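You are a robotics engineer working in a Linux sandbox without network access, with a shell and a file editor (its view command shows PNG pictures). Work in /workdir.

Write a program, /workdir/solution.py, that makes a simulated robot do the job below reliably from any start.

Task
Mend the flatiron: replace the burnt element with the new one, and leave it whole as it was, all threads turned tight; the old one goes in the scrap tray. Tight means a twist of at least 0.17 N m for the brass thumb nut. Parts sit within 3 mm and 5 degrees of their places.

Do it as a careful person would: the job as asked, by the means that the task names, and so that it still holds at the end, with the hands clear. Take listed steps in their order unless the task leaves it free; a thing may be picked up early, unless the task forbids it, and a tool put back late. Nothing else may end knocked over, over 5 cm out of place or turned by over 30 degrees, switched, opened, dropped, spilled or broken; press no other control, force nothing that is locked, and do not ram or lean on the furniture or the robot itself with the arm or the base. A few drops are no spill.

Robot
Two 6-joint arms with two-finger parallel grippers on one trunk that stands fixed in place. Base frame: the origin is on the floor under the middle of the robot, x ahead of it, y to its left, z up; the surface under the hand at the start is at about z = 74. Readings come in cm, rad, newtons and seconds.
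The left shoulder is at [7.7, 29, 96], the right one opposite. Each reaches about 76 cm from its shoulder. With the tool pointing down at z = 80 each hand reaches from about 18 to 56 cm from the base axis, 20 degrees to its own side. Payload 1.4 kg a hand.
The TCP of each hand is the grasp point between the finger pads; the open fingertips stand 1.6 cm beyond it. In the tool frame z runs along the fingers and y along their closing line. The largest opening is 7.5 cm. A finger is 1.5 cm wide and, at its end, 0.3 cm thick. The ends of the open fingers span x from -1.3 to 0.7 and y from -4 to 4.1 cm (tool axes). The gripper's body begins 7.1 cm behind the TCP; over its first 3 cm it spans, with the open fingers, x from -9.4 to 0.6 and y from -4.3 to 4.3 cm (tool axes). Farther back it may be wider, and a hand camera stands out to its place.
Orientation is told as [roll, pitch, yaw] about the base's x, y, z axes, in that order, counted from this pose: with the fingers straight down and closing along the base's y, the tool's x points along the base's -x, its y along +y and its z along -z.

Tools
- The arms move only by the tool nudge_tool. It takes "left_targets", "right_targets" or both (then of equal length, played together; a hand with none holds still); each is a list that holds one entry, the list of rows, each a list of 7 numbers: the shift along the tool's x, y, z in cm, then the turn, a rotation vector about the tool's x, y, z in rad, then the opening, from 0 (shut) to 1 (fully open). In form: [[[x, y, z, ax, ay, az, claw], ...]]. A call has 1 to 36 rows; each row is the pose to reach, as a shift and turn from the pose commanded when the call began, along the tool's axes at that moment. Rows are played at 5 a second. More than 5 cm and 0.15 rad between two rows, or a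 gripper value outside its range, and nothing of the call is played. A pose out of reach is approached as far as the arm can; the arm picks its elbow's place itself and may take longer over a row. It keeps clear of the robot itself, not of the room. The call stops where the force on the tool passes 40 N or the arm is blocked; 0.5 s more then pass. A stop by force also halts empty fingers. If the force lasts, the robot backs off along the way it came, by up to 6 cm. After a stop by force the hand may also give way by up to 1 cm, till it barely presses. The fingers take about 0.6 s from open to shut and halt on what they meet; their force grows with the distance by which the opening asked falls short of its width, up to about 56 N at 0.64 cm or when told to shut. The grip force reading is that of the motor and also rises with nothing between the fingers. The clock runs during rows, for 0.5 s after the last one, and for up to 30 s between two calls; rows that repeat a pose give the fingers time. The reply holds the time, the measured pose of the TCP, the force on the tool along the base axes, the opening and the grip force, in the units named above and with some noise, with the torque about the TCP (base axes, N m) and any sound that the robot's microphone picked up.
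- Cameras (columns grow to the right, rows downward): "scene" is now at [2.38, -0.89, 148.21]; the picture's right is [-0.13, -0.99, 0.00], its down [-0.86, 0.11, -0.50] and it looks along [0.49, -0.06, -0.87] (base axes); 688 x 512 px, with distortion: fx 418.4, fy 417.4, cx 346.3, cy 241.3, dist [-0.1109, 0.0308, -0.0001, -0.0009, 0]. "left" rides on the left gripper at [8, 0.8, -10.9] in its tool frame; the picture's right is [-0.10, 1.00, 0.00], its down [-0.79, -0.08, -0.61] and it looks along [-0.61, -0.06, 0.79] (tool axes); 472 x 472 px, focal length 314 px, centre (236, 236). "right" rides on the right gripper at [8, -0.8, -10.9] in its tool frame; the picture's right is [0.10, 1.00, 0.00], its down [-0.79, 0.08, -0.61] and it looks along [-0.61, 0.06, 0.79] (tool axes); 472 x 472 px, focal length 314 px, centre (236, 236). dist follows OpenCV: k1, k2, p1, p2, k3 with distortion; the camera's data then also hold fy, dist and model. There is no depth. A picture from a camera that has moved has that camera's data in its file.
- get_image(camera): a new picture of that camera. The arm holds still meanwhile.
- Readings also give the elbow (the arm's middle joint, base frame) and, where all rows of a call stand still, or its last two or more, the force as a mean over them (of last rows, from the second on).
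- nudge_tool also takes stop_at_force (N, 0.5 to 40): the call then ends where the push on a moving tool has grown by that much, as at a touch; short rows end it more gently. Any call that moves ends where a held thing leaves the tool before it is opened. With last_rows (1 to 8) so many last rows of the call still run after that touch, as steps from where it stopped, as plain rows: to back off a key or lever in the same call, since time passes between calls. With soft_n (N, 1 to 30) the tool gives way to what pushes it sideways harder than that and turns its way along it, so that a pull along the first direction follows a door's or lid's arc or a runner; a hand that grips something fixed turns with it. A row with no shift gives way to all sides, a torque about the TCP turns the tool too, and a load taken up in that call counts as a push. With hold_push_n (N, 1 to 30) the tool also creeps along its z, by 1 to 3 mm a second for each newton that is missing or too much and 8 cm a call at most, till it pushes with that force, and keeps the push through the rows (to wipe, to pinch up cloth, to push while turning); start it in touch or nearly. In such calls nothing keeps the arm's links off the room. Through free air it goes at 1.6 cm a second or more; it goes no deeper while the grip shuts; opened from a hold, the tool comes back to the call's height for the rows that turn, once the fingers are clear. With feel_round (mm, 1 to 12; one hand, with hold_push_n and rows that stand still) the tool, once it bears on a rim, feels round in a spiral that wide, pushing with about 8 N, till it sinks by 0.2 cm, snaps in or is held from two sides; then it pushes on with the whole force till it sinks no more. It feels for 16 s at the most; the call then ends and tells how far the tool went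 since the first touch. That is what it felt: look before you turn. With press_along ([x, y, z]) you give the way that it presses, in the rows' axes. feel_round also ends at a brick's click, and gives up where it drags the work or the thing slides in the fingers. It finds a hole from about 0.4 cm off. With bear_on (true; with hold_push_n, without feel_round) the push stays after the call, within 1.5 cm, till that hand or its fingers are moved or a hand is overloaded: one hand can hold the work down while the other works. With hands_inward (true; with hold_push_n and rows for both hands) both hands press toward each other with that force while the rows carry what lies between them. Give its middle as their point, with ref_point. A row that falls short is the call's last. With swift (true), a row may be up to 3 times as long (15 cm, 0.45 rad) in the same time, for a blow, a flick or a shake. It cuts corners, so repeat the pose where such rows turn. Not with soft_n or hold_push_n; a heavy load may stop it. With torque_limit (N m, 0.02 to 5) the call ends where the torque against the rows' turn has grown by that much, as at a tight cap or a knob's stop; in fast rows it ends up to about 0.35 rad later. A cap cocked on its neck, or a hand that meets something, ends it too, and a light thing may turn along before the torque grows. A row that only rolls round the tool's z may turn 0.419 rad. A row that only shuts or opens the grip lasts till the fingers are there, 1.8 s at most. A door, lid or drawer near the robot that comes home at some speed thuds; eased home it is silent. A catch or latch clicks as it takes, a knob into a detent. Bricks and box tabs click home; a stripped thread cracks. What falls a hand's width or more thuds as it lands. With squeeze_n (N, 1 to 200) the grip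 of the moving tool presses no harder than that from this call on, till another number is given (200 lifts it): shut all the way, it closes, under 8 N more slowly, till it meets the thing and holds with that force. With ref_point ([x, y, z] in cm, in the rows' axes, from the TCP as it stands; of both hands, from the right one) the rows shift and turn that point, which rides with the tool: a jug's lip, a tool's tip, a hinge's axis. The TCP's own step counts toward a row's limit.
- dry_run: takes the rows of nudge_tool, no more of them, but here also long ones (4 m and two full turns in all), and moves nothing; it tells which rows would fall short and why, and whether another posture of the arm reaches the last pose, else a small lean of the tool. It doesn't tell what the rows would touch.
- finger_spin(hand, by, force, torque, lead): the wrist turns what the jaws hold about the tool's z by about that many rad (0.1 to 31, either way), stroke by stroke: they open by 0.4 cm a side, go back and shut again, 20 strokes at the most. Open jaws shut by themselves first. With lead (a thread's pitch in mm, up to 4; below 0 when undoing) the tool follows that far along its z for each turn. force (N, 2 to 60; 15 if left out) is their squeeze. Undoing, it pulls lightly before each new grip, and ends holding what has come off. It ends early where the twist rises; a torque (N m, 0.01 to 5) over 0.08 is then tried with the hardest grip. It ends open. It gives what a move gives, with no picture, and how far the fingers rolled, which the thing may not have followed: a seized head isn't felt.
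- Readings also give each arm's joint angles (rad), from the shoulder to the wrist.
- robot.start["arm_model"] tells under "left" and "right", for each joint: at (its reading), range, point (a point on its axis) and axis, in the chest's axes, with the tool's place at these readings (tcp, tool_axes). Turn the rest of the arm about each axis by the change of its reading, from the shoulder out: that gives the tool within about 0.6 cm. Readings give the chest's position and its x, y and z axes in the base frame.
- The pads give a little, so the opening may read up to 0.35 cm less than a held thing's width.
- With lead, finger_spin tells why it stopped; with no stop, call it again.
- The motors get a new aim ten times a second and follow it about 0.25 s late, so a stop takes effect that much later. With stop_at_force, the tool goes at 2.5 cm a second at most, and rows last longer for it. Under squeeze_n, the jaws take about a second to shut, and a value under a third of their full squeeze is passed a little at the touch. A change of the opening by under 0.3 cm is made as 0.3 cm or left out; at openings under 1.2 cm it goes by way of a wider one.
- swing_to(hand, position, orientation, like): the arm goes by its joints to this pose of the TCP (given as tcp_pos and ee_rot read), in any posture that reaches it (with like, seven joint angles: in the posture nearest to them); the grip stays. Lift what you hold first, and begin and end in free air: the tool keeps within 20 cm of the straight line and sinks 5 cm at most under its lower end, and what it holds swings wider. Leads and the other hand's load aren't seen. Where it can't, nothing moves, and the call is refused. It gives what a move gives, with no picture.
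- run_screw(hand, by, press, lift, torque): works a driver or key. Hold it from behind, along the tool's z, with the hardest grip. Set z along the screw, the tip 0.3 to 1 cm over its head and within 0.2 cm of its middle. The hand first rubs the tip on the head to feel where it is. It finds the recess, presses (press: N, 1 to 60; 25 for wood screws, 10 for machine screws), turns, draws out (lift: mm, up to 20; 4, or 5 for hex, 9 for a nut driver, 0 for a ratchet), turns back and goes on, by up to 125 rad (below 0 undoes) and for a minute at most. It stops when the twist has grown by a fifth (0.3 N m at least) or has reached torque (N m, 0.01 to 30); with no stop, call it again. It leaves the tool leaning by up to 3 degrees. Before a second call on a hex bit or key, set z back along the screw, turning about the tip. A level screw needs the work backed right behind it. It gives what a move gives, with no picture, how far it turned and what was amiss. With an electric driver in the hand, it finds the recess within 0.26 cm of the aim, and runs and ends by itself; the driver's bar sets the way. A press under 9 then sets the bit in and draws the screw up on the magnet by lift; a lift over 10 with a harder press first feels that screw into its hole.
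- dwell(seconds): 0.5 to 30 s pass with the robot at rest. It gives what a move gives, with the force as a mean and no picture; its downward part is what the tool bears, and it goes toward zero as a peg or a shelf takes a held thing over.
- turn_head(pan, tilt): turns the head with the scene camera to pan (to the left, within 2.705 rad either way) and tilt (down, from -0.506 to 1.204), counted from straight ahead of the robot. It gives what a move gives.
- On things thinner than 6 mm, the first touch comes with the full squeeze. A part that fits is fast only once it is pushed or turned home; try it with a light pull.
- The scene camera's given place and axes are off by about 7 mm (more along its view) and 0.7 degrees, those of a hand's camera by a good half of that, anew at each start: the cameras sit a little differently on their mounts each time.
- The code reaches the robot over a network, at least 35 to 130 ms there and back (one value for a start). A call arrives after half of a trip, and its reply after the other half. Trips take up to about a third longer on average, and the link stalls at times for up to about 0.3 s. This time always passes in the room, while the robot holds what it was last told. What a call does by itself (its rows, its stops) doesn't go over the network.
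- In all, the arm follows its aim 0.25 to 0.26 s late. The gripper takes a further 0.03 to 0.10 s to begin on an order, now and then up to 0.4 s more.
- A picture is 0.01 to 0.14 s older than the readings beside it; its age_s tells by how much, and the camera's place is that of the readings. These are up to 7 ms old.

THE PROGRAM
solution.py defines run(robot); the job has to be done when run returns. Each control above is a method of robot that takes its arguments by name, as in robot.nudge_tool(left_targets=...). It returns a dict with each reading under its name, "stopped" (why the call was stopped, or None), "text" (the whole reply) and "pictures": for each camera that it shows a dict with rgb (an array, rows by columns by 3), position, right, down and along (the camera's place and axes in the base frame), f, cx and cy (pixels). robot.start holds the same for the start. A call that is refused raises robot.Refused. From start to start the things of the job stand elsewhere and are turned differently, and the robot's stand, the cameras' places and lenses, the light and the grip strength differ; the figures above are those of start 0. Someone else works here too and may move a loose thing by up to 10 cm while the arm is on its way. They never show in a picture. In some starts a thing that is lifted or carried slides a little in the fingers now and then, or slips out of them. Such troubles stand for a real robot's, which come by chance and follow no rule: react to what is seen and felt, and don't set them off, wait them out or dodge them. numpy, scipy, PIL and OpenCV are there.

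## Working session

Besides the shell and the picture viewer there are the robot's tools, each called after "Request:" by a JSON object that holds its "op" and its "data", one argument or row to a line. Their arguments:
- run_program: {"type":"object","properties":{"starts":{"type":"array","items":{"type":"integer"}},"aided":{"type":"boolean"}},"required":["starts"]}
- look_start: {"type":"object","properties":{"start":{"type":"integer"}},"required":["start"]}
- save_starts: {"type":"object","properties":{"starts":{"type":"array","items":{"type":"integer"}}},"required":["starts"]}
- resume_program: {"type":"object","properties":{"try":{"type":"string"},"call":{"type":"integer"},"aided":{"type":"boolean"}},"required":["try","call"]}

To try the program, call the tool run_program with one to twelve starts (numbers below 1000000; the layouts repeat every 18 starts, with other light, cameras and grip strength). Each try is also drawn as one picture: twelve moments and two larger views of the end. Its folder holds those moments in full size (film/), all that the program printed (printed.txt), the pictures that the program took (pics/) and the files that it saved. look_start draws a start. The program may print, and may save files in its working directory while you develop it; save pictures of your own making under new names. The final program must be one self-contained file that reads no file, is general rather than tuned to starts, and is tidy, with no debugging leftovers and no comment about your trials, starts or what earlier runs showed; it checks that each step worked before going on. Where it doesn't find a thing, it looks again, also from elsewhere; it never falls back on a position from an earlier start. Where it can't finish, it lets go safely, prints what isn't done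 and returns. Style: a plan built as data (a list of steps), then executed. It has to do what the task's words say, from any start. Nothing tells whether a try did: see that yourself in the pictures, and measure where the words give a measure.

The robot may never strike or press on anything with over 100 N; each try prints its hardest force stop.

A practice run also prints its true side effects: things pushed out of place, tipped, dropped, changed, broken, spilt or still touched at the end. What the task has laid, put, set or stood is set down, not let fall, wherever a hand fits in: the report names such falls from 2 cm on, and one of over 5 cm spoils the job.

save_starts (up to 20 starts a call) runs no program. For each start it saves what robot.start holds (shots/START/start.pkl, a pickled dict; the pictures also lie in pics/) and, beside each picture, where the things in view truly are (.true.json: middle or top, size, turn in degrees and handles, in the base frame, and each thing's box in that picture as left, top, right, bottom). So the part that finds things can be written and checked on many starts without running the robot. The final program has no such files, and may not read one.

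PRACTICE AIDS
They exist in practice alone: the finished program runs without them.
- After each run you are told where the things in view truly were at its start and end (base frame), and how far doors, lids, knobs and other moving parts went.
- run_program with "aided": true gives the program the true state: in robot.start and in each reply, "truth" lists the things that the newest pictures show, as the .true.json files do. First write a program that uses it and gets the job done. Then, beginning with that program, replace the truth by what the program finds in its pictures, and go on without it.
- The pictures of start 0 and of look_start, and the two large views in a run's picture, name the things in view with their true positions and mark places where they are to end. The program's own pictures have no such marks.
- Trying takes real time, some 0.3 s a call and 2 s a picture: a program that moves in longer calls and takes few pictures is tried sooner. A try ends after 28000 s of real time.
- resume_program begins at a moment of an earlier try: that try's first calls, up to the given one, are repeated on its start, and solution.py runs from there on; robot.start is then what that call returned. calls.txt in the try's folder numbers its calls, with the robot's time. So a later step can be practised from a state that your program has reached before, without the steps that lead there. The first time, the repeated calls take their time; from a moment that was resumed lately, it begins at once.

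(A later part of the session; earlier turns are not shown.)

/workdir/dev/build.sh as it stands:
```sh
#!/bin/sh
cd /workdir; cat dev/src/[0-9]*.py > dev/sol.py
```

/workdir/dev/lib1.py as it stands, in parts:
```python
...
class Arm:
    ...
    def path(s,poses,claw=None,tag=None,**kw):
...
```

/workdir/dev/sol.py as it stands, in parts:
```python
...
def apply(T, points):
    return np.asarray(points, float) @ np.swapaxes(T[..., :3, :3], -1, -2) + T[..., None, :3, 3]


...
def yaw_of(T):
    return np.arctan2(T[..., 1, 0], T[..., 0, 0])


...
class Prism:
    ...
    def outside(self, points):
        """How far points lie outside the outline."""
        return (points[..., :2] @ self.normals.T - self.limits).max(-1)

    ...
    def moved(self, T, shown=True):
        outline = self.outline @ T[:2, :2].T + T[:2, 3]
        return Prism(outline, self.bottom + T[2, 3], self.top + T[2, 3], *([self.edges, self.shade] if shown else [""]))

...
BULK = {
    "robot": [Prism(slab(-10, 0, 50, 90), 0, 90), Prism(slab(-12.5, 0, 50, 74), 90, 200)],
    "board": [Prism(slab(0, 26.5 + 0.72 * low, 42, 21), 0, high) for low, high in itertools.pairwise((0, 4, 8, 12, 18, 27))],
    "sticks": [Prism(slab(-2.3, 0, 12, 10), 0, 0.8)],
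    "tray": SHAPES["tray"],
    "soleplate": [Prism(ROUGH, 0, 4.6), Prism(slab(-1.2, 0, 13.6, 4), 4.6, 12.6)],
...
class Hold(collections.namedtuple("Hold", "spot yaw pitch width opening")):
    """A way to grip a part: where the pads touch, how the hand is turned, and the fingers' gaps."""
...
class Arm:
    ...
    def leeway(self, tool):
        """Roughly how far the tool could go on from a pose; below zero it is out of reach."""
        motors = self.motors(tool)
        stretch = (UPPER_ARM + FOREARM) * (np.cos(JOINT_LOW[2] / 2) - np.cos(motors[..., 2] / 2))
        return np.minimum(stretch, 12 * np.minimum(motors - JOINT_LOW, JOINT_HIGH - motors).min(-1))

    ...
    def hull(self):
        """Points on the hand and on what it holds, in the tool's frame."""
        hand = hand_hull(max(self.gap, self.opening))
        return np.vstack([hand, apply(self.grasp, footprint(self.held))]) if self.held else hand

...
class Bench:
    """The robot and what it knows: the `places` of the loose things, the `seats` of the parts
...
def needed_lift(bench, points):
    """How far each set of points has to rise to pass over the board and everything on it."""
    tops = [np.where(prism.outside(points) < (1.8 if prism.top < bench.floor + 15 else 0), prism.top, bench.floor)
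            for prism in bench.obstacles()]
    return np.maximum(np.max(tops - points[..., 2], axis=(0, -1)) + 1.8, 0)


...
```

```bash
cd /workdir && cat dev/src/50_bench.py dev/src/60_looking.py
```

```text
# --------------------------------------------------------------------------------- the bench

@functools.cache
def footprint(name):
    """Points spread over the underside of the room that a thing takes up."""
    prism = BULK[name][0]
    spots = np.vstack([prism.outline, prism.rim[4::9], prism.outline.mean(0)])
    return np.c_[spots, np.full(len(spots), prism.bottom)]


def clearance(points, prisms):
    """The least distance of each set of points from the prisms."""
    return np.min([np.maximum(prism.outside(points), points[..., 2] - prism.top).min(-1) for prism in prisms], axis=0)


class Bench:
    """The robot and what it knows: the `places` of the loose things, the `seats` of the parts
    that ride on a `carrier`, and the `spots` that are kept free to lay things on."""

    def __init__(self, robot):
        self.robot = robot
        self.arms = self.right, self.left = Arm(robot, "right"), Arm(robot, "left")
        self.scene_error = np.eye(4)
        self.places, self.spots, self.home = {"robot": np.eye(4)}, {}, None
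        self.carrier = {name: "soleplate" for name in SEATS if name != "new element"}
        self.seats = dict(SEATS)
        self.random = np.random.default_rng(0)

    @property
    def floor(self):
        return self.places["board"][2, 3]

    def root(self, name):
        return self.carrier.get(name, name)

    def riders(self, name):
        return [rider for rider in self.carrier if self.carrier[rider] == name]

    def pose_of(self, name):
        return self.places[self.carrier[name]] @ self.seats[name] if name in self.carrier else self.places[name]

    def shape(self, name, only=None):
        """A loose thing with its riders. With `only`, the other parts just hide that one."""
        members = [(name, np.eye(4))] + [(rider, self.seats[rider]) for rider in self.riders(name)]
        return [prism.moved(seat, only in (None, member)) for member, seat in members for prism in SHAPES[member]]

    def attach(self, name, carrier, seat):
        self.places.pop(name, None)
        self.carrier[name], self.seats[name] = carrier, seat

    def detach(self, name):
        self.places[name] = self.pose_of(name)
        self.carrier.pop(name, None)

    def obstacles(self, *ignored, spots=()):
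        ignored = {*ignored, *(arm.held for arm in self.arms)}
        return [prism.moved(T) for name, T in [*self.places.items(), *spots] if name not in ignored
                for prism in BULK[name]]

    def random_spots(self, count):
        return self.places["board"] @ flat(*self.random.uniform([-39, -14, 0, -2], [39, 14, 0, 2], (count, 4)).T)

    def support(self, name, spots):
        """How far the bearing part of a thing lies inside the board's edge."""
        core = footprint(name) * [0.75, 0.6, 1] - [1.5, 0, 0]
        return -SHAPES["board"][0].outside(apply(inverse(self.places["board"]) @ spots, core)).max(-1)


# ---------------------------------------------------------------------------------- planning

AMPLE = 2.5
BENEATH = {"new element": "sticks", "plate": "burnt element", "burnt element": "tray"}


def reach_ease(arm, tools, lift=5.):
    return np.minimum(arm.leeway(tools), arm.leeway(raised(tools, lift)))


def hold_ease(bench, arm, name, hold, places):
    """The margin, of reach and of room, with which a hand can take a thing at these places."""
    tools = places @ hold.tool
    room = clearance(apply(tools, hand_hull(hold.opening)), bench.obstacles(name, BENEATH.get(name)))
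    return np.minimum(np.minimum(reach_ease(arm, tools), room), AMPLE)


def grips(bench, name):
    return [(arm, hold._replace(yaw=hold.yaw - flip, pitch=pitch)) for arm in bench.arms for hold in HOLDS[name]
            for flip in (0, np.pi) for pitch in (0, -0.25, 0.25, -0.5, 0.5, -0.7)]


def grip_eases(bench, name, places):
    """How well each grip suits each place; upright grips are liked best."""
    return np.array([hold_ease(bench, arm, name, hold, places) - abs(hold.pitch) for arm, hold in grips(bench, name)])


def work_at(name):
    """The tool poses, each with its gap and lift, that the right hand takes up at a thing's spot."""
    if name == "soleplate":
        return [(SEATS[part] @ HOLDS[part][0].tool, HOLDS[part][0].opening, STUD_TOP + 3.5 - SEATS[part][2, 3])
                for part in SEATS]
    holds = [HOLDS[name][0]] + [WEDGE._replace(opening=WEDGE.width)] * (name == "plate")
    return [(hold.tool, hold.opening, 5.) for hold in holds]


@functools.cache
def claim(name):
    """Points on a thing at its spot and on the hand that works there."""
    points = [apply(tool, hand_hull(gap)) for tool, gap, _ in work_at(name)]
    if name == "soleplate":
        points.append(np.c_[disc(SHAFT, 0, 11.5) * [1.4, 1], np.full(20, 19.5)])
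    return np.unique(np.vstack([footprint(name), *points]), axis=0)


def work_ease(bench, name, spots, obstacles):
    """The margin, of reach and of room, with which the right hand can work on a thing at these spots."""
    reaches = [reach_ease(bench.right, spots @ tool, lift) for tool, _, lift in work_at(name)]
    rooms = [bench.support(name, spots), clearance(apply(spots, claim(name)), obstacles)]
    return np.minimum(np.min(reaches + rooms, axis=0), AMPLE)


def work_spots(bench, name, obstacles):
    spots = bench.random_spots(12000)
    spots = spots[np.minimum(bench.right.leeway(spots @ work_at(name)[0][0]), bench.support(name, spots)) > 0][:1500]
    spots = spots[work_ease(bench, name, spots, obstacles) > 0]
    if not len(spots):
        raise Trouble(f"there is no room for the {name}")
    return spots


def best_spot(bench, name, options, spots, ignored):
    """The option that leaves the most margin beside the spots of the other things, and that margin."""
    others = [(other, spot) for other, spot in spots.items() if other != name]
    ease = work_ease(bench, name, options, bench.obstacles(ignored, spots=others))
    for other, spot in others:
        ease = np.minimum(ease, clearance(apply(inverse(options) @ spot, claim(other)), BULK[name]))
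    return options[ease.argmax()], ease.max()


def spot_for(bench, name):
    """The spot kept for a thing, or a new one if something lies there now."""
    obstacles = bench.obstacles(name)
    if name not in bench.spots or work_ease(bench, name, bench.spots[name], obstacles) < 0:
        options = work_spots(bench, name, obstacles)
        bench.spots[name] = best_spot(bench, name, options, bench.spots, name)[0]
    return bench.spots[name]


def lay_out(bench, choices, fixed):
    """Give each thing a spot, then let them shuffle apart; gives the least margin and the spots."""
    spots, margins = dict(fixed), {}
    for shuffle in np.geomspace(2.5, 0.4, 9):
        for name in (name for name in choices if name not in fixed):
            tried = bench.random.choice(choices[name], 50)
            if name in spots:
                shifts = bench.random.normal(0, shuffle, (50, 4)) * [1, 1, 0, 0.1]
                tried = np.vstack([[spots[name]], spots[name] @ flat(*shifts.T), tried])
            spots[name], margins[name] = best_spot(bench, name, tried, spots, "soleplate")
        if min(margins.values()) >= AMPLE:
            break
    return min(margins.values()), spots


def arrange(bench):
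    """Choose where the iron is worked on, at best where it stands, and where its parts wait."""
    obstacles, iron, element = bench.obstacles("soleplate"), bench.places["soleplate"], bench.places["new element"]
    choices = {name: work_spots(bench, name, obstacles)
               for name in ("soleplate", "plate", "cover", "new element", "handle", "knob", "front nut", "rear nut")}
    for name in ("soleplate", "new element"):
        eases = grip_eases(bench, name, np.array([bench.places[name], *choices[name][:300]]))
        direct = np.minimum(eases[:, :1], eases[:, 1:]).max(0)
        choices[name] = choices[name][:300][direct > direct.max() - 0.6]
    at_hand = hold_ease(bench, bench.right, "new element", ELEMENT_HOLDS[0], element) > 0.5
    may_stay, best = work_ease(bench, "soleplate", iron, obstacles) > 1, 0.5
    for attempt in range(16):
        stays = may_stay and attempt < 2
        margin, spots = lay_out(bench, choices, dict([("new element", element)] * int(at_hand)
                                                     + [("soleplate", iron)] * int(stays)))
        if margin + stays / 2 > best:
            best, bench.spots = margin + stays / 2, spots
        if best > 2:
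            break
    if not bench.spots:
        raise Trouble("there is no room to work on the board")


def needed_lift(bench, points):
    """How far each set of points has to rise to pass over the board and everything on it."""
    tops = [np.where(prism.outside(points) < (1.8 if prism.top < bench.floor + 15 else 0), prism.top, bench.floor)
            for prism in bench.obstacles()]
    return np.maximum(np.max(tops - points[..., 2], axis=(0, -1)) + 1.8, 0)


def route(bench, arm, goal):
    """A low and short way to a goal, from straight over the tool to straight over the goal."""
    direct = arm.forward(np.linspace(arm.joints(arm.aim), arm.joints(goal), 41))
    early = np.interp(np.arange(41), [0, 8, 32], [0, 1, 0])[:, None]
    ways = []
    for size in np.linspace(0, 9, 60):
        first, last = detours = bench.random.normal(0, size, (2, 3)) * [1, 1, 0] * bench.random.integers(0, 2, (2, 1))
        way = pose(early * first + early[::-1] * last) @ direct
        lift = np.pad(needed_lift(bench, apply(way, arm.hull())), 1)
        lift = np.max([lift[:-2], lift[1:-1], lift[2:]], axis=0)
        way = raised(way, np.minimum(np.maximum.accumulate(lift), np.maximum.accumulate(lift[::-1])[::-1]))
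        if arm.leeway(way[1:]).min() > min(0.2, arm.leeway(direct[[0, -1]]).min() - 0.05):
            ways.append((way[:, 2, 3].mean() + 0.3 * np.linalg.norm(detours, axis=1).sum(), way))
            if lift.max() < 10:
                break
    if not ways or arm.leeway(goal) < 0:
        raise Trouble(f"the {arm.name} hand has no free way")
    return min(ways, key=lambda entry: entry[0])[1]


def travel(bench, arm, goal):
    """Move a hand through free air; the other one first gets out of the way."""
    if goal is not arm.rest:
        withdraw(bench, *(other for other in bench.arms if other is not arm))
    way, pace = route(bench, arm, goal), 2.5 if arm.held else 4.
    if way[0][2, 3] > arm.aim[2, 3] + 1:
        arm.follow(line(arm.aim, way[0], 2.))
    arm.swing(way, pace)
    if way[-1][2, 3] > goal[2, 3] + 0.2:
        arm.follow(line(arm.aim, goal, 2.))


def withdraw(bench, *arms):
    for arm in arms or bench.arms:
        if arm.miss(arm.rest) > 3:
            travel(bench, arm, arm.rest)


# ----------------------------------------------------------------------------------- looking

ROUND = ("knob", "front nut", "rear nut")
LYING, STANDING, UNSURE = ([1, 1, z, tilt, tilt, 0.1] for z, tilt in ((0.02, 0.001), (0.05, 0.002), (0.7, 0.02)))


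def sightings(bench, arm, target, margin=2.5):
    """Random tool poses in free air from which a hand's camera sees a point. A held thing stays level."""
    count, draw = 4000, bench.random.uniform
    if arm.held:
        tools = flat(yaw=draw(-0.3, 0.3, count)) @ arm.aim
    else:
        heading = np.arctan2(*(target - arm.base[:3, 3])[1::-1])
        tools = (flat(yaw=heading + draw(-1.7, 1.7, count))
                 @ pose(turn=draw([-0.5, -0.7, 0], [0.5, 0.2, 0], (count, 3))) @ downward(0, 0, 0))
    sights = apply(arm.mount, draw([-0.3, -0.6, 1], [0.3, -0.1, 1], (count, 3)) * draw(17, 48, (count, 1)))
    tools[:, :3, 3] = target - np.einsum("nab,nb->na", tools[:, :3, :3], sights)
    tools = tools[(arm.leeway(tools) > 1.2) & (tools[:, 2, 3] < 108)]
    hull = apply(tools, arm.hull())
    tools = tools[np.minimum(clearance(hull, bench.obstacles()), hull[..., 2].min(-1) - bench.floor) > margin]
    if not len(tools):
        raise Trouble(f"the {arm.name} camera has no view")
    return tools


def snapshot(bench, arm):
    """A picture of the bench from a hand at rest, less what the hand holds."""
    arm.follow([arm.aim])
    return without_held(bench, arm, arm.photograph())


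def without_held(bench, arm, picture):
    for prism in bench.shape(arm.held) if arm.held else []:
        picture.blank(apply(picture.tool @ arm.grasp, prism.corners()))
    return picture


def views(bench, arm, name, count, radius):
    """Pictures from different sides that show the most of a thing and of a rim round it."""
    corners = apply(bench.places[name], np.vstack([prism.corners() for prism in BULK[name]]))
    middle = corners.mean(0)
    points = corners + radius * unit((corners - middle) * [1, 1, 0])
    tools = sightings(bench, arm, middle)
    eyes = point(tools @ arm.mount)
    frame = without_held(bench, arm, arm.develop(bench.robot.start["pictures"][arm.name]))
    merit = (frame.shows(apply(frame.tool @ inverse(tools), points)).mean(1)
             - 0.012 * np.linalg.norm(eyes - middle, axis=1) + 0.5 * unit(eyes - middle)[:, 2])
    pictures = []
    for _ in range(count):
        best = np.argmax(merit - 0.08 * np.abs(arm.joints(tools) - arm.joints(arm.aim)).max(1))
        merit += 0.025 * np.minimum(np.linalg.norm((eyes - eyes[best])[:, :2], axis=1), 12)
        travel(bench, arm, tools[best])
        pictures.append(snapshot(bench, arm))
    return pictures


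def overview(bench):
    withdraw(bench)
    picture = Picture(bench.robot.get_image(camera="scene")["pictures"]["scene"])
    picture.eye = picture.given @ bench.scene_error
    return picture


def recognise(bench, name, pictures, radius, turn, spread=STANDING, guess=None):
    """Seek a loose thing round its last place, and note where it is; tells whether it was found."""
    shape, guess = bench.shape(name), bench.places[name] if guess is None else guess
    if name in ROUND:
        turn, spread = 0, [*LYING[:5], 1e-4]
    lean, trials = inverse(level(guess, guess[2, 3])) @ guess, []
    for score, T in search(shape, guess, pictures[-1], radius, turn):
        T, share, in_view = fit(shape, T @ lean, pictures[-1:], spread)
        trials.append(((score / max(in_view, 0.4) + share * min(in_view / 0.25, 1)) / 2, T))
    merit, T = max(trials, key=lambda trial: trial[0])
    T, share, _ = fit(shape, T, pictures, spread)
    found = min(merit, share) > 0.5
    if found:
        bench.places[name] = T
    return found


def glance(bench, arm, name):
    """Look for a loose thing from where the hand is."""
    return recognise(bench, name, [snapshot(bench, arm)], 1.5, 0.12)


def locate(bench, arm, name):
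    """Find a loose thing from close by; if it is gone, seek it with the head's camera and from afar."""
    def from_near():
        return recognise(bench, name, views(bench, arm, name, 2, 1.5), 4, 0.2, UNSURE)

    def from_head():
        return recognise(bench, name, [overview(bench)], 42, np.pi, LYING, lying @ flat(*point(inverse(lying) @ board)))

    def from_afar():
        bench.places[name] = lying
        return any(recognise(bench, name, [picture], 14, np.pi) for picture in views(bench, arm, name, 3, 12))

    board, lying = bench.places["board"], level(bench.places[name], bench.floor)
    if not (from_near() or from_head() and from_near() or from_afar() and from_near()):
        raise Trouble(f"the {name} is not to be seen")


def check_grasp(bench, arm):
    """See how the held thing lies in the fingers."""
    if abs(arm.gap - arm.hold.width) > 0.5:
        raise Trouble(f"the {arm.held} has slipped")
    shape, picture = bench.shape(arm.held), arm.photograph()
    spread = [0.3, 0.3, 0.03, 0.01, 0.01, 1e-4] if arm.held in ROUND else [0.3, 0.3, 0.1, 0.03, 0.03, 0.03]
    slides = [(0, 0, 0), *itertools.product((0, -0.5, 0.5), (0, 0.4), (0, -0.12, 0.12))]
    trials = []
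    for x, z, turn in slides:
        guess = arm.pose @ pose((x, 0, z + 1), (0, turn, 0)) @ pose((0, 0, -1)) @ arm.grasp
        trials.append(fit(shape, guess, [picture], spread, (12, 8, 6, 4, 3, 2, 2)))
        if trials[-1][1] > 0.75:
            break
    T, share, _ = max(trials, key=lambda trial: trial[1])
    if share > 0.4:
        arm.grasp = inverse(arm.pose) @ T
    return picture


def sits(bench, name, pictures):
    """Whether pictures show a part in its seat."""
    carrier = bench.carrier[name]
    place, seat = bench.places[carrier], bench.seats[name]
    spread = [0.3, 0.3, 0.3] + [1e-4 if name in ROUND else 0.02] * 3
    T, share, _ = fit(bench.shape(carrier, name), place, pictures, spread)
    off = step_between(place @ seat, T @ seat)
    return share > 0.45 and np.linalg.norm(off[:3]) < 0.4 and np.linalg.norm(off[3:]) < 0.08


# ------------------------------------------------------------------------------------ survey

def find_things(bench, floor=BOARD_TOP):
    """Find the board and what lies on it with the head's camera."""
    picture, guess = overview(bench), flat(42, -10, floor, -np.pi / 2)
    for name, height, radius, turn in [("board", 0, 30, np.pi / 2), ("soleplate", 0, 42, np.pi),
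                                       ("tray", 0, 45, np.pi / 2), ("new element", STICK_HEIGHT, 45, np.pi)]:
        if not recognise(bench, name, [picture], radius, turn, LYING, level(guess, floor + height)):
            pan, tilt = bench.robot.start["head pan, tilt"] + bench.random.uniform(-0.15, 0.15, 2)
            bench.robot.turn_head(pan=float(pan), tilt=float(tilt))
            raise Trouble(f"the {name} is not to be seen")
        guess = bench.places["board"] = level(bench.places["board"], floor)
    bench.places["sticks"] = level(bench.places["new element"], floor)


def clear_view(bench):
    for arm in bench.arms:
        arm.reset_aim()
        arm.swing([arm.rest])


def tour(bench, arm, count=12):
    """Pictures of the leaflet and the iron from postures that differ as much as they can."""
    tools = sightings(bench, arm, point(bench.places["board"], 0, 12, 2), 7)
    tools = tools[apply(tools, arm.hull())[..., 2].min(1) > bench.floor + STUD_TOP + 4.5]
    joints, chosen, pictures, slips = arm.joints(tools), [0], [], []
    while len(chosen) < count:
        chosen.append(np.linalg.norm((joints[:, None] - joints[chosen]) / joints.std(0), axis=2).min(1).argmax())
    while chosen:
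        chosen.sort(key=lambda k: -np.abs(joints[k] - arm.joints(arm.aim)).max())
        arm.swing([tools[chosen.pop()]])
        pictures.append(snapshot(bench, arm))
        slips.append(step_between(np.eye(4), inverse(arm.reading) @ pictures[-1].given @ inverse(arm.given_mount)))
    arm.swing([arm.rest])
    usual = pose(*np.median(slips, axis=0).reshape(2, 3))
    arm.given_mount = usual @ arm.given_mount
    for picture in pictures:
        picture.tool = picture.tool @ inverse(usual)
    return pictures


def calibrate_arms(bench):
    scene, pictures = overview(bench), {arm: tour(bench, arm) for arm in bench.arms}
    for arm in bench.arms:
        arm.mount = mount_from_fingers(arm, pictures[arm])
    bench.scene_error = calibrate(scene, pictures)


def measure_things(bench):
    locate(bench, bench.right, "soleplate")
    bench.home = bench.places["soleplate"]
    find_things(bench, bench.home[2, 3])
    bench.places["soleplate"] = bench.home
    locate(bench, bench.right, "new element")
```

```bash
cd /workdir && cat dev/src/70_handling.py dev/src/80_plan.py
```

```text
# ---------------------------------------------------------------------------------- handling

def over(bench, name, tool):
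    """A tool pose raised till the fingers are clear of the thing that a part belongs to."""
    root = bench.root(name)
    top = bench.places[root][2, 3] + BULK[root][-1].top
    return raised(tool, max(top + 3.6 - tool[2, 3], 4.5))


def reach_for(bench, arm, name, hold):
    """Set the fingers round a part, after a last look from just above it."""
    root = bench.root(name)
    expected, arm.opening = bench.places[root], hold.opening
    travel(bench, arm, over(bench, name, bench.pose_of(name) @ hold.tool))
    if not glance(bench, arm, root):
        locate(bench, arm, root)
        if apart(bench.places[root], expected) > 2:
            raise Trouble(f"the {root} has been moved")
        travel(bench, arm, over(bench, name, bench.pose_of(name) @ hold.tool))
    tool = bench.pose_of(name) @ hold.tool
    arm.glide(over(bench, name, tool), 0.35)
    arm.glide(tool)


def grip(arm, name, hold, squeeze=45):
    arm.set_fingers(0, squeeze)
    if abs(arm.gap - hold.width) > 0.4:
        arm.set_fingers(hold.opening)
        raise Trouble(f"the fingers missed the {name}")


def lift(bench, arm, name, hold):
    """Raise a gripped part off the board or off the studs."""
    rise = ENTRY[name] + 2.2 if bench.carrier.get(name) == "soleplate" else 3.
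    bench.detach(name)
    arm.held, arm.hold, arm.grasp = name, hold, inverse(arm.pose) @ bench.places[name]
    arm.grasp = flat(y=-point(arm.grasp, *hold.spot)[1]) @ arm.grasp
    goal, weight = raised(arm.pose, rise), sum(WEIGHT[member] for member in [name, *bench.riders(name)])
    arm.follow([raised(arm.pose, 0.3)] * int(1 + weight / 2), load=weight)
    arm.glide(goal, 0.6)


def take(bench, arm, name, hold):
    reach_for(bench, arm, name, hold)
    grip(arm, name, hold, 200 if name == "soleplate" else 45)
    lift(bench, arm, name, hold)
    return check_grasp(bench, arm)


def lower(arm, place, slack):
    """Bring the held thing straight down till it stands, within `slack` of the height of a place."""
    def height():
        return point(inverse(place) @ arm.pose @ arm.grasp, *arm.hold.spot)[2] - arm.hold.spot[2]

    stalls = 0
    while height() > -slack - 0.5 and stalls < 5:
        before = height()
        drop = 0.7 if stalls else np.clip(before - 0.2, 0.7, 2)
        arm.steer(place @ flat(z=before - drop) @ inverse(arm.grasp), pace=0.6)
        if before - height() > 0.3 * drop:
            stalls = 0
        elif height() < slack:
            return
        else:
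            stalls += 1
            arm.wiggle(0.15 + 0.05 * stalls)
    raise Trouble(f"the {arm.held} doesn't come to rest in its place")


def let_go(bench, arm):
    """Open the fingers without dragging the thing, and rise clear of it."""
    name = arm.held
    arm.follow([arm.pose] * int(1 + arm.load / 2), load=0.)
    if name not in bench.carrier:
        bench.places[name] = arm.pose @ arm.grasp
    arm.held = None
    arm.set_fingers(arm.hold.opening)
    arm.glide(over(bench, name, arm.pose), 0.6)


def set_down(bench, arm, place):
    travel(bench, arm, raised(place @ inverse(arm.grasp), 2.2))
    check_grasp(bench, arm)
    lower(arm, place, 0.8)
    let_go(bench, arm)


def carry(bench, name, goal):
    """Bring a loose thing to a goal, by way of a free spot if no grip serves both ends."""
    def move(place):
        ease = grip_eases(bench, name, np.array([bench.places[name], place])).min(1)
        if ease.max() < -0.7:
            raise Trouble(f"no hand can move the {name}")
        arm, hold = grips(bench, name)[ease.argmax()]
        take(bench, arm, name, hold)
        set_down(bench, arm, place)

    ends = grip_eases(bench, name, np.array([bench.places[name], goal]))
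    if ends.min(1).max() < 0.3:
        stops = bench.random_spots(2000)
        room = np.minimum(bench.support(name, stops), clearance(apply(stops, footprint(name)), bench.obstacles(name)))
        stops = stops[room > 2][:300]
        between = grip_eases(bench, name, stops)
        ease = np.min([np.minimum(between, end[:, None]).max(0) for end in ends.T], axis=0)
        if len(stops) and ease.max() > ends.min(1).max() + 0.1:
            move(stops[ease.argmax()])
    move(goal)


def depth_on_studs(bench, arm):
    """How far the held part has gone down past the tips of the studs or the shaft."""
    part = inverse(bench.places["soleplate"] @ SEATS[arm.held]) @ arm.pose @ arm.grasp
    return ENTRY[arm.held] - max(point(part, x)[2] for x in ([0] if arm.held in ROUND else STUDS))


def tap_on(bench, arm):
    """Dab the held part on the tips, each time where its holes are likeliest to meet them.

    Gives the seat as it was felt, or None."""
    seat = bench.places["soleplate"] @ SEATS[arm.held]
    entry = seat @ flat(z=ENTRY[arm.held])
    offsets = np.array(list(itertools.product(np.linspace(-0.4, 0.4, 21), repeat=2)))
    odds = np.exp(-(offsets ** 2).sum(1) / (2 * 0.17 ** 2))
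    travel(bench, arm, raised(entry @ inverse(arm.grasp), 2.5))
    check_grasp(bench, arm)
    for _ in range(6):
        target = entry @ flat(*offsets[odds.argmax()]) @ inverse(arm.grasp)
        arm.glide(raised(target, 0.4), 0.09)
        hover = arm.aim
        arm.steer(raised(target, -0.9), pace=0.35)
        if depth_on_studs(bench, arm) < 0.45:
            arm.wiggle()
        landed = point(inverse(seat) @ arm.pose @ arm.grasp)[:2]
        if depth_on_studs(bench, arm) > 0.45:
            return seat @ flat(*landed)
        odds *= 1 - 0.8 * np.exp(-((offsets - landed) ** 2).sum(1) / (2 * 0.12 ** 2))
        arm.follow(line(arm.aim, raised(hover, 0.3), 1.))
    return None


def thread_on(bench, name):
    """Fetch a part and start it on the studs; gives its seat."""
    arm, hold = bench.right, HOLDS[name][0]
    if hold_ease(bench, arm, name, hold, bench.places[name]) < -0.1:
        carry(bench, name, spot_for(bench, name))
    take(bench, arm, name, hold)
    for _ in range(4):
        travel(bench, arm, bench.places["soleplate"] @ SEATS[name] @ flat(z=STUD_TOP + 2.5 - SEATS[name][2, 3])
               @ inverse(arm.grasp))
        locate(bench, arm, "soleplate")
        seat = tap_on(bench, arm)
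        if seat is not None:
            return seat
    raise Trouble(f"the {name} doesn't go on")


# -------------------------------------------------------------------------------------- nuts

SWEEP, PITCH, THREAD_TURNS, TIGHT = 1.7, 0.1, 6., 0.33


def nut_hold(bench, name, turn):
    """The hold on a nut with the wrist turned so far from its middle."""
    nut = bench.pose_of(name)
    heading = np.arctan2(*(nut[:3, 3] - bench.right.base[:3, 3])[1::-1])
    return NUT_HOLDS[0]._replace(yaw=heading + turn - yaw_of(nut))


def wrist_turn(bench, name):
    return wrap(yaw_of(bench.right.aim) - yaw_of(bench.pose_of(name) @ nut_hold(bench, name, 0).tool))


def turn_wrist(bench, name, end):
    start = wrist_turn(bench, name)
    turns = np.linspace(start, end, int(abs(end - start) / 0.35) + 2)[1:]
    bench.right.follow([bench.pose_of(name) @ nut_hold(bench, name, turn).tool for turn in turns], swift=True)


def turns_out(bench, name):
    return (bench.seats[name] - SEATS[name])[2, 3] / PITCH


def stroke(bench, name, end, squeeze):
    """Grip a nut and turn it as far as the wrist goes."""
    grip(bench.right, name, NUT_HOLDS[0], squeeze)
    turns = turns_out(bench, name) + 0.93 * (end - wrist_turn(bench, name)) / (2 * np.pi)
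    bench.seats[name] = raised(SEATS[name], PITCH * np.clip(turns, 0, THREAD_TURNS))
    turn_wrist(bench, name, end)


def wind_back(bench, name, end):
    """Let a nut go, turn the wrist back, and see whether the iron has shifted."""
    arm = bench.right
    arm.set_fingers(NUT_HOLDS[0].opening)
    turn_wrist(bench, name, end)
    place, share, _ = fit(bench.shape("soleplate"), bench.places["soleplate"], [arm.photograph()],
                          [0.1, 0.1, 1e-3, 1e-4, 1e-4, 0.02], (12, 8, 6, 4, 3, 2))
    if share > 0.5:
        bench.places["soleplate"] = place


def comes_away(arm):
    """Try a gripped nut with a light pull."""
    start = arm.pose
    for _ in range(2):
        arm.follow(line(arm.aim, raised(arm.aim, 0.7), 0.4))
        if arm.aim[2, 3] - arm.pose[2, 3] > 0.9:
            break
    return arm.pose[2, 3] - start[2, 3] > 0.7


def unscrew(bench, name):
    arm = bench.right
    reach_for(bench, arm, name, nut_hold(bench, name, -SWEEP))
    for _ in range(20):
        stroke(bench, name, SWEEP, 25)
        if turns_out(bench, name) > THREAD_TURNS - 0.01 and comes_away(arm):
            bench.seats[name] = inverse(bench.places["soleplate"]) @ arm.pose @ inverse(NUT_HOLDS[0].tool)
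            return lift(bench, arm, name, NUT_HOLDS[0])
        wind_back(bench, name, -SWEEP)
    raise Trouble(f"the {name} doesn't come off")


def turn_tight(bench, name):
    """Bear on a nut, so that the iron stays, and turn it in small steps; tells whether it got tight."""
    arm = bench.right
    grip(arm, name, NUT_HOLDS[0], 200)
    arm.follow(line(arm.aim, raised(arm.pose, -1.3), 0.7))
    twists = [0., 0.]
    while np.mean(twists[-2:]) < TIGHT and wrist_turn(bench, name) > -SWEEP:
        step = np.clip(0.5 * (TIGHT + 0.03 - max(twists[-2:])), 0.03, 0.13)
        arm.follow([stepped(arm.aim, vec(0, 0, 0, 0, 0, -step))])
        twists.append(arm.twist)
    arm.follow(line(arm.aim, arm.pose, 0.7))
    return np.mean(twists[-2:]) >= TIGHT


# ------------------------------------------------------------------------------------- steps

def bring_iron(bench):
    if apart(bench.places["soleplate"], bench.spots["soleplate"]) > 1:
        carry(bench, "soleplate", bench.spots["soleplate"])
        locate(bench, bench.right, "soleplate")


def take_off(bench, name):
    arm = bench.right
    if bench.carrier.get(name) != "soleplate":
        return
    if name.endswith("nut"):
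        unscrew(bench, name)
    else:
        picture = take(bench, arm, name, HOLDS[name][0])
        if name == "plate":
            bench.places["plate"] = picture.tool @ arm.grasp
            bench.attach("burnt element", "plate", inverse(SEATS["plate"]) @ SEATS["burnt element"])
            if not sits(bench, "burnt element", [picture]):
                bench.attach("burnt element", "soleplate", SEATS["burnt element"])
    set_down(bench, arm, raised(spot_for(bench, name), 0.3 * len(bench.riders(name))))


def pry_apart(bench):
    """The burnt element may be baked onto the plate: spread the fingers between them."""
    arm = bench.right
    if bench.carrier.get("burnt element") != "plate":
        return
    reach_for(bench, arm, "plate", WEDGE)
    for gap in np.linspace(4, WEDGE.width, 5):
        arm.set_fingers(gap)
    parted = arm.gap > WEDGE.width - 0.5
    arm.set_fingers(WEDGE.width - 1)
    arm.glide(over(bench, "plate", arm.pose), 0.6)
    if not parted:
        raise Trouble("the burnt element doesn't come off the plate")
    bench.detach("burnt element")
    bench.places["plate"] = bench.places["plate"] @ flat(1.4)
    bench.places["burnt element"] = bench.places["burnt element"] @ flat(-0.8)


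def put_on(bench, name):
    arm = bench.right
    if name not in bench.carrier:
        lower(arm, thread_on(bench, name), 0.35)
        bench.attach(name, "soleplate", SEATS[name])
        let_go(bench, arm)
    if not (glance(bench, arm, "soleplate") and sits(bench, name, [arm.photograph()])):
        print(f"The {name} may not sit right.")


def screw_on(bench, name):
    arm = bench.right
    if name in bench.carrier:
        reach_for(bench, arm, name, nut_hold(bench, name, SWEEP))
    else:
        thread_on(bench, name)
        bench.attach(name, "soleplate", raised(SEATS[name], PITCH * THREAD_TURNS))
        arm.held, arm.load = None, 0.
    while turns_out(bench, name) > 0.01:
        stroke(bench, name, -SWEEP, 9)
        wind_back(bench, name, SWEEP)
    for _ in range(6):
        if turn_tight(bench, name):
            arm.set_fingers(NUT_HOLDS[0].opening)
            return arm.glide(over(bench, name, arm.pose), 0.6)
        wind_back(bench, name, SWEEP)
    raise Trouble(f"the {name} doesn't get tight")


def scrap(bench):
    tray = bench.places["tray"]
    arm = min(bench.arms, key=lambda arm: apart(arm.base, tray))
    locate(bench, arm, "tray")
    carry(bench, "burnt element", bench.places["tray"] @ flat(0.4, z=TRAY_FLOOR))


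def return_iron(bench):
    if apart(bench.places["soleplate"], bench.home) > 2.5:
        carry(bench, "soleplate", bench.home)


def inspect(bench):
    pictures = views(bench, bench.right, "soleplate", 2, 1.5)
    if not recognise(bench, "soleplate", pictures, 4, 0.2, UNSURE):
        raise Trouble("the iron is not to be seen")
    for name in ("cover", "knob", "handle", "front nut", "rear nut"):
        if not sits(bench, name, pictures):
            raise Trouble(f"the {name} doesn't sit right")


# -------------------------------------------------------------------------------------- plan

PLAN = [
    ("clear the head's view", clear_view),
    ("find the things", find_things),
    ("calibrate the arms", calibrate_arms),
    ("measure the things", measure_things),
    ("share out the board", arrange),
    ("bring the iron within reach", bring_iron),
    ("undo the front nut", take_off, "front nut"),
    ("undo the rear nut", take_off, "rear nut"),
    ("take off the handle", take_off, "handle"),
    ("take off the knob", take_off, "knob"),
    ("take off the cover", take_off, "cover"),
    ("take off the plate", take_off, "plate"),
    ("take off the burnt element", take_off, "burnt element"),
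    ("put on the new element", put_on, "new element"),
    ("free the plate", pry_apart),
    ("put on the plate", put_on, "plate"),
    ("put on the cover", put_on, "cover"),
    ("put on the knob", put_on, "knob"),
    ("put on the handle", put_on, "handle"),
    ("tighten the front nut", screw_on, "front nut"),
    ("tighten the rear nut", screw_on, "rear nut"),
    ("scrap the burnt element", scrap),
    ("put the iron back", return_iron),
    ("inspect the iron", inspect),
    ("draw the hands back", withdraw),
]
ATTEMPTS = 4


def recover(bench):
    """After a mishap, lay down whatever is still held and draw the hands back."""
    for arm in bench.arms:
        if arm.held and abs(arm.gap - arm.hold.width) > 0.5:
            bench.places[arm.held] = level(arm.pose @ arm.grasp, bench.floor)
            arm.held, arm.load = None, 0.
        if arm.held:
            set_down(bench, arm, spot_for(bench, arm.held))
        elif arm.opening == 0:
            arm.set_fingers(arm.gap + 1.2)
    withdraw(bench)
    for arm in bench.arms:
        arm.reset_aim()


def carry_out(bench, title, action, *arguments):
    for _ in range(ATTEMPTS):
        try:
            action(bench, *arguments)
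            return True
        except (Trouble, bench.robot.Refused) as trouble:
            print(f"Couldn't {title}: {trouble}.")
        try:
            recover(bench)
        except (Trouble, bench.robot.Refused) as trouble:
            print(f"Couldn't draw back: {trouble}.")
    return False


def run(robot):
    bench = Bench(robot)
    for number, step in enumerate(PLAN):
        if not carry_out(bench, *step):
            print("Not done: " + "; ".join(title for title, *_ in PLAN[number:]) + ".")
            return
    print("The iron is mended.")
```

```bash
cd /workdir && cat dev/dbg.py dev/mk.py dev/ed.py dev/t8.py
```

```text
# ================= dev layer =================
import pickle, time, base64, traceback, sys
np.set_printoptions(precision=2, suppress=True, linewidth=250)
class D: n=0; t0=time.time(); clock=0; pic=0; truth=[]; f=None; recs=[]; bench=None; step=''
def log(*a):
    if D.f is None: D.f=open('log.txt','w')
    print(f'{D.n:4d} {D.clock:6.1f}',*a,file=D.f,flush=True)
def pp(T): return f'[{T[0,3]:.2f} {T[1,3]:.2f} {T[2,3]:.2f} y{np.degrees(yaw_of(T)):.1f} t{np.degrees(T[:2,2]).round(1)}]'
def ss(s): return f'{s[:3]}{np.degrees(s[3:]).round(1)}'
def tlog(*names):
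    for t in D.truth or []:
        if not names or any(n.split()[-1] in t['name'] for n in names):
            if 'leaflet' not in t['name']: log('      T',t['name'],t.get('centre'),t['yaw'],t.get('tilt'),t.get('foot_top_z'))
class Proxy:
    def __init__(s,r): s.r=r; s.start=r.start; s.Refused=r.Refused
    def __getattr__(s,k):
        def call(**kw):
            D.n+=1; o=getattr(s.r,k)(**kw); D.clock=o.get('clock',D.clock); D.truth=o.get('truth')
            x=[l for l in o['text'].split('\n') if l and not l.startswith(('clock','left','right','chest','head','truth'))]
            if x and k!='get_image': log('   TEXT',x)
            return o
        return call
def overlay(tag,pictures,items):
    ims=[]
    for P in pictures[:3]:
        s=1.5; im=cv2.resize((255*(P.rgb/255)**.7).astype(np.uint8)[...,::-1],None,fx=s,fy=s)
        for shape,T in items:
            p=apply(T,contour(shape,point(inverse(T)@P.eye))[0])
            if len(p):
                for a in (P.project(p[P.shows(p)])+.5)*s-.5: cv2.circle(im,tuple((a*16).astype(int)),14,(0,255,0),-1,cv2.LINE_AA,4)
        ims.append(im[::-1,::-1] if im.shape[0]==im.shape[1] else im)
    D.pic+=1; nm=f'o{D.n:04d}_{tag.replace(" ","_")}'; cv2.imwrite(nm+'.jpg',np.hstack(ims),[1,80]); return nm
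def state(b): return dict(bench={k:v for k,v in vars(b).items() if k not in('robot','arms','left','right')},arms={a.name:{k:(tuple(v) if isinstance(v,Hold) else v) for k,v in vars(a).items() if k!='robot'} for a in b.arms},n=D.n)
def wrapf(owner,name):
    def deco(g):
        f=getattr(owner,name) if owner else globals()[name]
        w=lambda *a,**k:g(f,*a,**k)
        setattr(owner,name,w) if owner else globals().__setitem__(name,w)
    return deco
@wrapf(Arm,'follow')
def _(f,a,aims,**k):
    try: f(a,aims,**k)
    finally: log('  ',a.name[0],'/'.join(x.name for x in traceback.extract_stack()[-9:-2] if x.name[0] not in '_<')[-38:],len(aims),pp(a.pose),'lag',ss(step_between(a.aim,a.pose)),'F',a.reply[a.name+'_contact_force'],'tw',a.twist,'g',a.gap,a.reply[a.name+'_gripper_force'])
@wrapf(Arm,'photograph')
def _(f,a):
    P=f(a); P.n=D.n; b=D.bench
    with open('shots.pkl','ab') as o: pickle.dump(dict(n=D.n,arm=a.name,step=D.step,eye=P.eye,tool=P.tool,gap=a.gap,f=P.focal[0],held=a.held,grasp=a.grasp,places=b.places,carrier=b.carrier,seats=b.seats,truth=D.truth),o)
    return P
@wrapf(None,'fit')
def _(f,*a,**k): o=f(*a,**k); D.recs.append(o); return o
@wrapf(None,'search')
def _(f,*a,**k): o=f(*a,**k); D.scores=[s for s,_ in o]; return o
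@wrapf(None,'recognise')
def _(f,b,name,pics,*a,**k):
    D.recs=[]; old=b.places.get(name,np.eye(4)); t=time.process_time(); ok=f(b,name,pics,*a,**k); T=D.recs[-1][0]
    log('SEE',name,ok,pp(T),'d',ss(step_between(old,T)),'score',np.array(D.scores),'share',np.array([r[1] for r in D.recs]),'view',np.array([r[2] for r in D.recs]),f'{time.process_time()-t:.1f}s',overlay('see '+name,pics,[(b.shape(name),T)])); tlog(name); return ok
@wrapf(None,'check_grasp')
def _(f,b,a):
    D.recs=[]; old=a.grasp; P=f(b,a)
    log('GRASP',a.held,'d',ss(step_between(old,a.grasp)),'nom',ss(step_between(inverse(a.hold.tool),a.grasp)),'share',np.array([r[1] for r in D.recs]),pp(a.pose@a.grasp),overlay('grasp '+a.held,[P],[(b.shape(a.held),P.tool@a.grasp)])); tlog(a.held); return P
@wrapf(None,'sits')
def _(f,b,name,pics):
    ok=f(b,name,pics); c=b.carrier[name]; T,q,v=D.recs[-1]
    log('SITS',name,ok,ss(step_between(b.places[c]@b.seats[name],T@b.seats[name])),round(q,2),round(v,2),overlay('sits '+name,pics,[(b.shape(c,name),T)])); tlog(name,'soleplate'); return ok
@wrapf(None,'depth_on_studs')
def _(f,b,a):
    d=f(b,a)
    if getattr(D,'dn',0)!=D.n: D.dn=D.n; log('DEPTH',a.held,round(d,2),pp(inverse(b.places['soleplate']@SEATS[a.held])@a.pose@a.grasp)); tlog(a.held,'soleplate')
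    return d
@wrapf(None,'lower')
def _(f,a,place,*x):
    try: return f(a,place,*x)
    finally: log('LOWER',a.held,pp(inverse(place)@a.pose@a.grasp)); tlog(a.held,'soleplate')
@wrapf(None,'wind_back')
def _(f,b,name,*x):
    o=f(b,name,*x); log('WIND',name,round(turns_out(b,name),2),pp(b.places['soleplate']),np.array(D.recs[-1][1:])); tlog(name,'soleplate'); return o
@wrapf(None,'turn_tight')
def _(f,b,name):
    tlog(name); o=f(b,name); log('TIGHT',name,o); tlog(name,'soleplate'); return o
@wrapf(None,'recover')
def _(f,b,*x):
    log('RECOVER'); tlog(); D.fails=getattr(D,'fails',0)+1
    if D.fails>MAXFAIL: raise KeyboardInterrupt
    return f(b,*x)
@wrapf(Trouble,'__init__')
def _(f,s,*a): f(s,*a); log('TROUBLE',*a)
@wrapf(None,'carry_out')
def _(f,b,title,*x):
    D.bench=b; D.step=title; k=TITLES.index(title); log('STEP',k,title,int(time.time()-D.t0)); pickle.dump(state(b),open(f'state{k}.pkl','wb'))
    if k==STOP: raise KeyboardInterrupt
    if k==5: log('SPOTS',{n:pp(T) for n,T in b.spots.items()},[np.degrees(a.offsets) for a in b.arms])
    return f(b,title,*x)
TITLES=[s[0] for s in PLAN]
@wrapf(None,'run')
def _(f,robot):
    r=Proxy(robot)
    if RESUME:
        k,st,start=pickle.loads(base64.b64decode(RESUME)); r.start=start; D.n=st['n']; del PLAN[:k]
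        for c in start['pictures'].values(): c['rgb']=np.zeros(c['rgb'],np.uint8)
        @wrapf(Bench,'__init__')
        def _(g,b,robot):
            g(b,robot); vars(b).update(st['bench'])
            for a in b.arms: vars(a).update(st['arms'][a.name]); a.hold=a.hold and Hold(*a.hold)
    else: pickle.dump(robot.start,open('start.pkl','wb'))
    try: f(r)
    except KeyboardInterrupt: print('dev stop at',D.step)
    except Exception: log(traceback.format_exc()); print('CRASH',D.step,traceback.format_exc()[-300:])
    log('END',int(time.time()-D.t0))
# python dev/mk.py [stop=K] [fail=N] [resume=run:step]  -> solution.py with dev layer
import sys,os,pickle,base64
o=dict(a.split('=') for a in sys.argv[1:]); os.system('sh /workdir/dev/build.sh'); R=None
if 'resume' in o:
    run,k=o['resume'].split(':'); st=pickle.load(open(f'runs/{run}/state{k}.pkl','rb')); start=pickle.load(open(f'runs/{o.get("base",run)}/start.pkl','rb'))
    for c in start['pictures'].values(): c['rgb']=c['rgb'].shape
    R=base64.b64encode(pickle.dumps((int(k),st,start))); print('resume call',st['n'])
open('solution.py','w').write(open('dev/sol.py').read()+f'\nSTOP={o.get("stop")}; MAXFAIL={o.get("fail",99)}; RESUME={R}\n'+open('dev/dbg.py').read()+(open(o['extra']).read() if 'extra' in o else ''))
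import glob
def sub(f,a,b,n=1):
    f=glob.glob(f'/workdir/dev/src/{f}*')[0] if not f.startswith(('dev','/')) else f
    s=open(f).read(); assert a in s,(f,a); open(f,'w').write(s.replace(a,b,n))
# kinematic mock: planner and logic only
import sys,json,pickle,time; sys.path.insert(0,'dev')
import sol; from sol import *
np.set_printoptions(precision=1,suppress=True,linewidth=200)
def truth(s):
    t={}
    for c in('left','right','scene'):
        for th in json.load(open(f'shots/{s}/pics/000_{c}.true.json'))['things']: t[th['name']]=th
    t.setdefault('scrap tray',dict(centre=[70.3,2.2],yaw=-138))
    return {k:flat(*t[n]['centre'][:2],z,np.radians(t[n]['yaw'])) for k,n,z in[('board','iron repair board',74.2),('soleplate','soleplate',74.2),('tray','scrap tray',74.2),('new element','new element',75),('sticks','new element',74.2)]}
class Mock:
    class Refused(Exception): pass
    def __init__(s,n): s.start=pickle.load(open(f'shots/{n}/start.pkl','rb')); s.t=0; s.calls=0; s.o=dict(s.start); s.T={a:downward(*s.start[a+'_tcp_pos'],*s.start[a+'_ee_rot'][::-1]) for a in('left','right')}
    def swing_to(s,**k): return s.o
    def nudge_tool(s,**k):
        a='left' if 'left_targets' in k else 'right'; rows=np.array(k[a+'_targets'][0]); P=pose(np.vstack([[0,0,0],rows[:,:3]]),np.vstack([[0,0,0],rows[:,3:6]]))
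        d=np.array([step_between(A,B) for A,B in zip(P,P[1:])]); m=3 if k.get('swift') else 1
        if np.linalg.norm(d[:,:3],axis=1).max()>5*m or np.linalg.norm(d[:,3:],axis=1).max()>.15*m: raise RuntimeError(f'long row {np.linalg.norm(d[:,:3],axis=1)} {np.linalg.norm(d[:,3:],axis=1)*100}')
        s.T[a]=s.T[a]@P[-1]; s.t+=.6+.2*len(rows); s.calls+=1
        s.o[a+'_tcp_pos']=s.T[a][:3,3]; s.o[a+'_ee_rot']=Rotation.from_matrix(s.T[a][:3,:3]@np.diag([-1,1,-1])).as_euler('xyz'); s.o[a+'_finger_gap']=max(rows[-1,6]*7.5,2.4); s.o[a+'_wrist_torque']=[0,0,.4]
        return s.o
Arm.sag=lambda a,m:0*m
lo=sol.lay_out; LM=[]
def lay(b,c,x): o=lo(b,c,x); LM.append(o[0]); lay.n=[len(v) for v in c.values()]; return o
sol.lay_out=lay
def main(n):
    LM.clear()
    r=Mock(n); b=Bench(r); b.places.update(truth(n)); b.home=b.places['soleplate']; out=[]
    Arm.photograph=lambda a:a.develop(a.robot.start['pictures'][a.name])
    sol.recognise=lambda *a,**k:True; sol.sits=lambda *a:True; sol.check_grasp=lambda b,a:a.photograph(); sol.fit=lambda s,g,*a:(g,1,1)
    def grip(a,name,h,sq=0):
        a.set_fingers(0)
        if h not in HOLDS[name][:1] or name=='soleplate' or a.name=='left': out.append(f'{name[:4]}:{a.name[0]}{h.yaw:.1f}/{h.pitch}')
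    sol.grip=grip; sol.lower=lambda a,p,s:a.glide(p@inverse(a.grasp))
    for title,f,*args in PLAN:
        t=time.time()
        try:
            if f in(find_things,measure_things): continue
            if f is calibrate_arms:
                for a in b.arms: g=a.given_mount; tour(b,a); a.given_mount=g
                locate(b,b.right,'soleplate'); locate(b,b.right,'new element'); continue
            f(b,*args)
            if f is arrange: out.append(f'arr {time.time()-t:.0f}s {len(LM)} {max(LM):.1f} {lay.n[:4]} iron {b.spots["soleplate"][:2,3]} {np.degrees(yaw_of(b.spots["soleplate"])):.0f}'); pickle.dump((b.places,b.spots),open(f'/tmp/lay{n}.pkl','wb'))
        except Trouble as e: out.append(f'!! {title}: {e}'); break
    print(n,round(r.t),r.calls,' '.join(out),flush=True)
if __name__=='__main__':
    for n in sys.argv[1:]: main(int(n))
```

```bash
cd /workdir && grep -E "STEP|SEE|TROUBLE|RECOVER" runs/017_start14/log.txt | cut -c1-200 | head -40; ls runs/017_start14 | head -40
```

```text
   0    0.0 STEP 0 clear the head's view 0
   4    6.2 STEP 1 find the things 5
   5    6.2 SEE board True [43.14 -9.95 74.91 y-138.2 t[-0.  0.]] d [43.14 -9.95 74.91][   0.    -0.  -138.2] score [0.55 0.48 0.48] share [0.6  0.63 0.53 0.61] view [1. 1. 1. 1.] 0.4s o0005_see_board
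   5    6.2 SEE soleplate True [42.32 -3.41 74.89 y-140.5 t[ 0. -0.]] d [42.32 -3.41 74.89][  -0.     0.  -140.5] score [0.48 0.41 0.35] share [0.87 0.87 0.58 0.88] view [1. 1. 1. 1.] 10.2s o0005_see_
   5    6.2 SEE tray True [69.67 3.12 74.90 y-138.0 t[0. 0.]] d [69.67  3.12 74.9 ][  -0.   -0. -138.] score [0.91 0.83 0.79] share [0.8  0.79 0.8  0.8 ] view [1. 1. 1. 1.] 1.6s o0005_see_tray
   5    6.2 SEE new element True [26.54 -37.13 75.70 y-138.8 t[ 0. -0.]] d [ 26.54 -37.13  75.7 ][  -0.     0.  -138.8] score [0.62 0.54 0.53] share [0.9  0.39 0.44 0.9 ] view [1. 1. 1. 1.] 3.1s o0005
   5    6.2 STEP 2 calibrate the arms 28
  80  100.4 STEP 3 measure the things 150
  86  119.7 SEE soleplate True [44.96 -3.21 74.01 y-139.2 t[ 1.1 -0.1]] d [ 2.64  0.2  -0.88][0.1 1.1 1.4] score [0.61 0.54 0.53] share [0.92 0.55 0.54 0.91] view [1. 1. 1. 1.] 0.9s o0086_see_soleplat
  86  119.7 TROUBLE the right hand has no free way
  86  119.7 RECOVER
  86  119.7 TROUBLE the right hand has no free way
  92  125.5 SEE soleplate True [44.99 -3.23 74.04 y-139.2 t[ 1.1 -0. ]] d [ 0.03 -0.02  0.03][-0.1 -0.  -0. ] score [0.73 0.6  0.59] share [0.92 0.53 0.48 0.91] view [0.99 0.98 0.98 0.99] 0.9s o0092_s
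  92  125.5 TROUBLE the right hand has no free way
  92  125.5 RECOVER
calls.txt
film
film.png
log.txt
o0005_see_board.jpg
o0005_see_new_element.jpg
o0005_see_soleplate.jpg
o0005_see_tray.jpg
o0086_see_soleplate.jpg
o0092_see_soleplate.jpg
pics
printed.txt
shots.pkl
solution.py
start.pkl
state0.pkl
state1.pkl
state2.pkl
state3.pkl
```

```bash
cd /workdir && cat > dev/ld.py <<'EOF'
# load a saved state into a Bench (offline)
import sys,pickle; sys.path.insert(0,'/workdir/dev')
import sol; from sol import *
np.set_printoptions(precision=2,suppress=True,linewidth=200)
class R:
    class Refused(Exception): pass
def load(run,k):
    r=R(); r.start=pickle.load(open(f'/workdir/runs/{run}/start.pkl','rb')); st=pickle.load(open(f'/workdir/runs/{run}/state{k}.pkl','rb'))
    b=Bench(r); vars(b).update(st['bench'])
    for a in b.arms: vars(a).update(st['arms'][a.name]); a.hold=a.hold and Hold(*a.hold)
    return b
EOF
cat > /tmp/a.py <<'EOF'
import sys; sys.path.insert(0,'/workdir/dev')
from ld import *
b=load('017_start14',3); a=b.right
print(b.places['board'][:3,3], np.degrees(yaw_of(b.places['board'])))
print('lift at rest',needed_lift(b,apply(a.rest,a.hull())[None]), 'leeway',a.leeway(a.rest))
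h=apply(a.rest,a.hull())
for n,T in b.places.items():
    for p in BULK[n]:
        q=p.moved(T); print(n,q.top, np.maximum(q.outside(h),h[:,2]-q.top).min())
print(h[-3:])
EOF
python /tmp/a.py
```

```text
[43.14 -9.95 74.9 ] -138.18282257078263
lift at rest [0.] leeway -0.09496652886570267
robot 90.0 9.058326568652877
robot 200.0 3.2858977652836217
board 78.9 19.5
board 82.9 15.5
board 86.9 11.5
board 92.9 11.099999999999994
board 101.9 9.056529383346884
soleplate 79.49385203997392 24.183589401322763
soleplate 87.49385203997392 23.31478210789036
tray 77.70175676263514 43.19637124267709
new element 77.6984268218027 20.701573178197307
sticks 75.7 22.700000000000003
[[ 26.   -41.    98.4 ]
 [ 32.33 -49.02 124.  ]
 [ 36.17 -42.   124.  ]]
```

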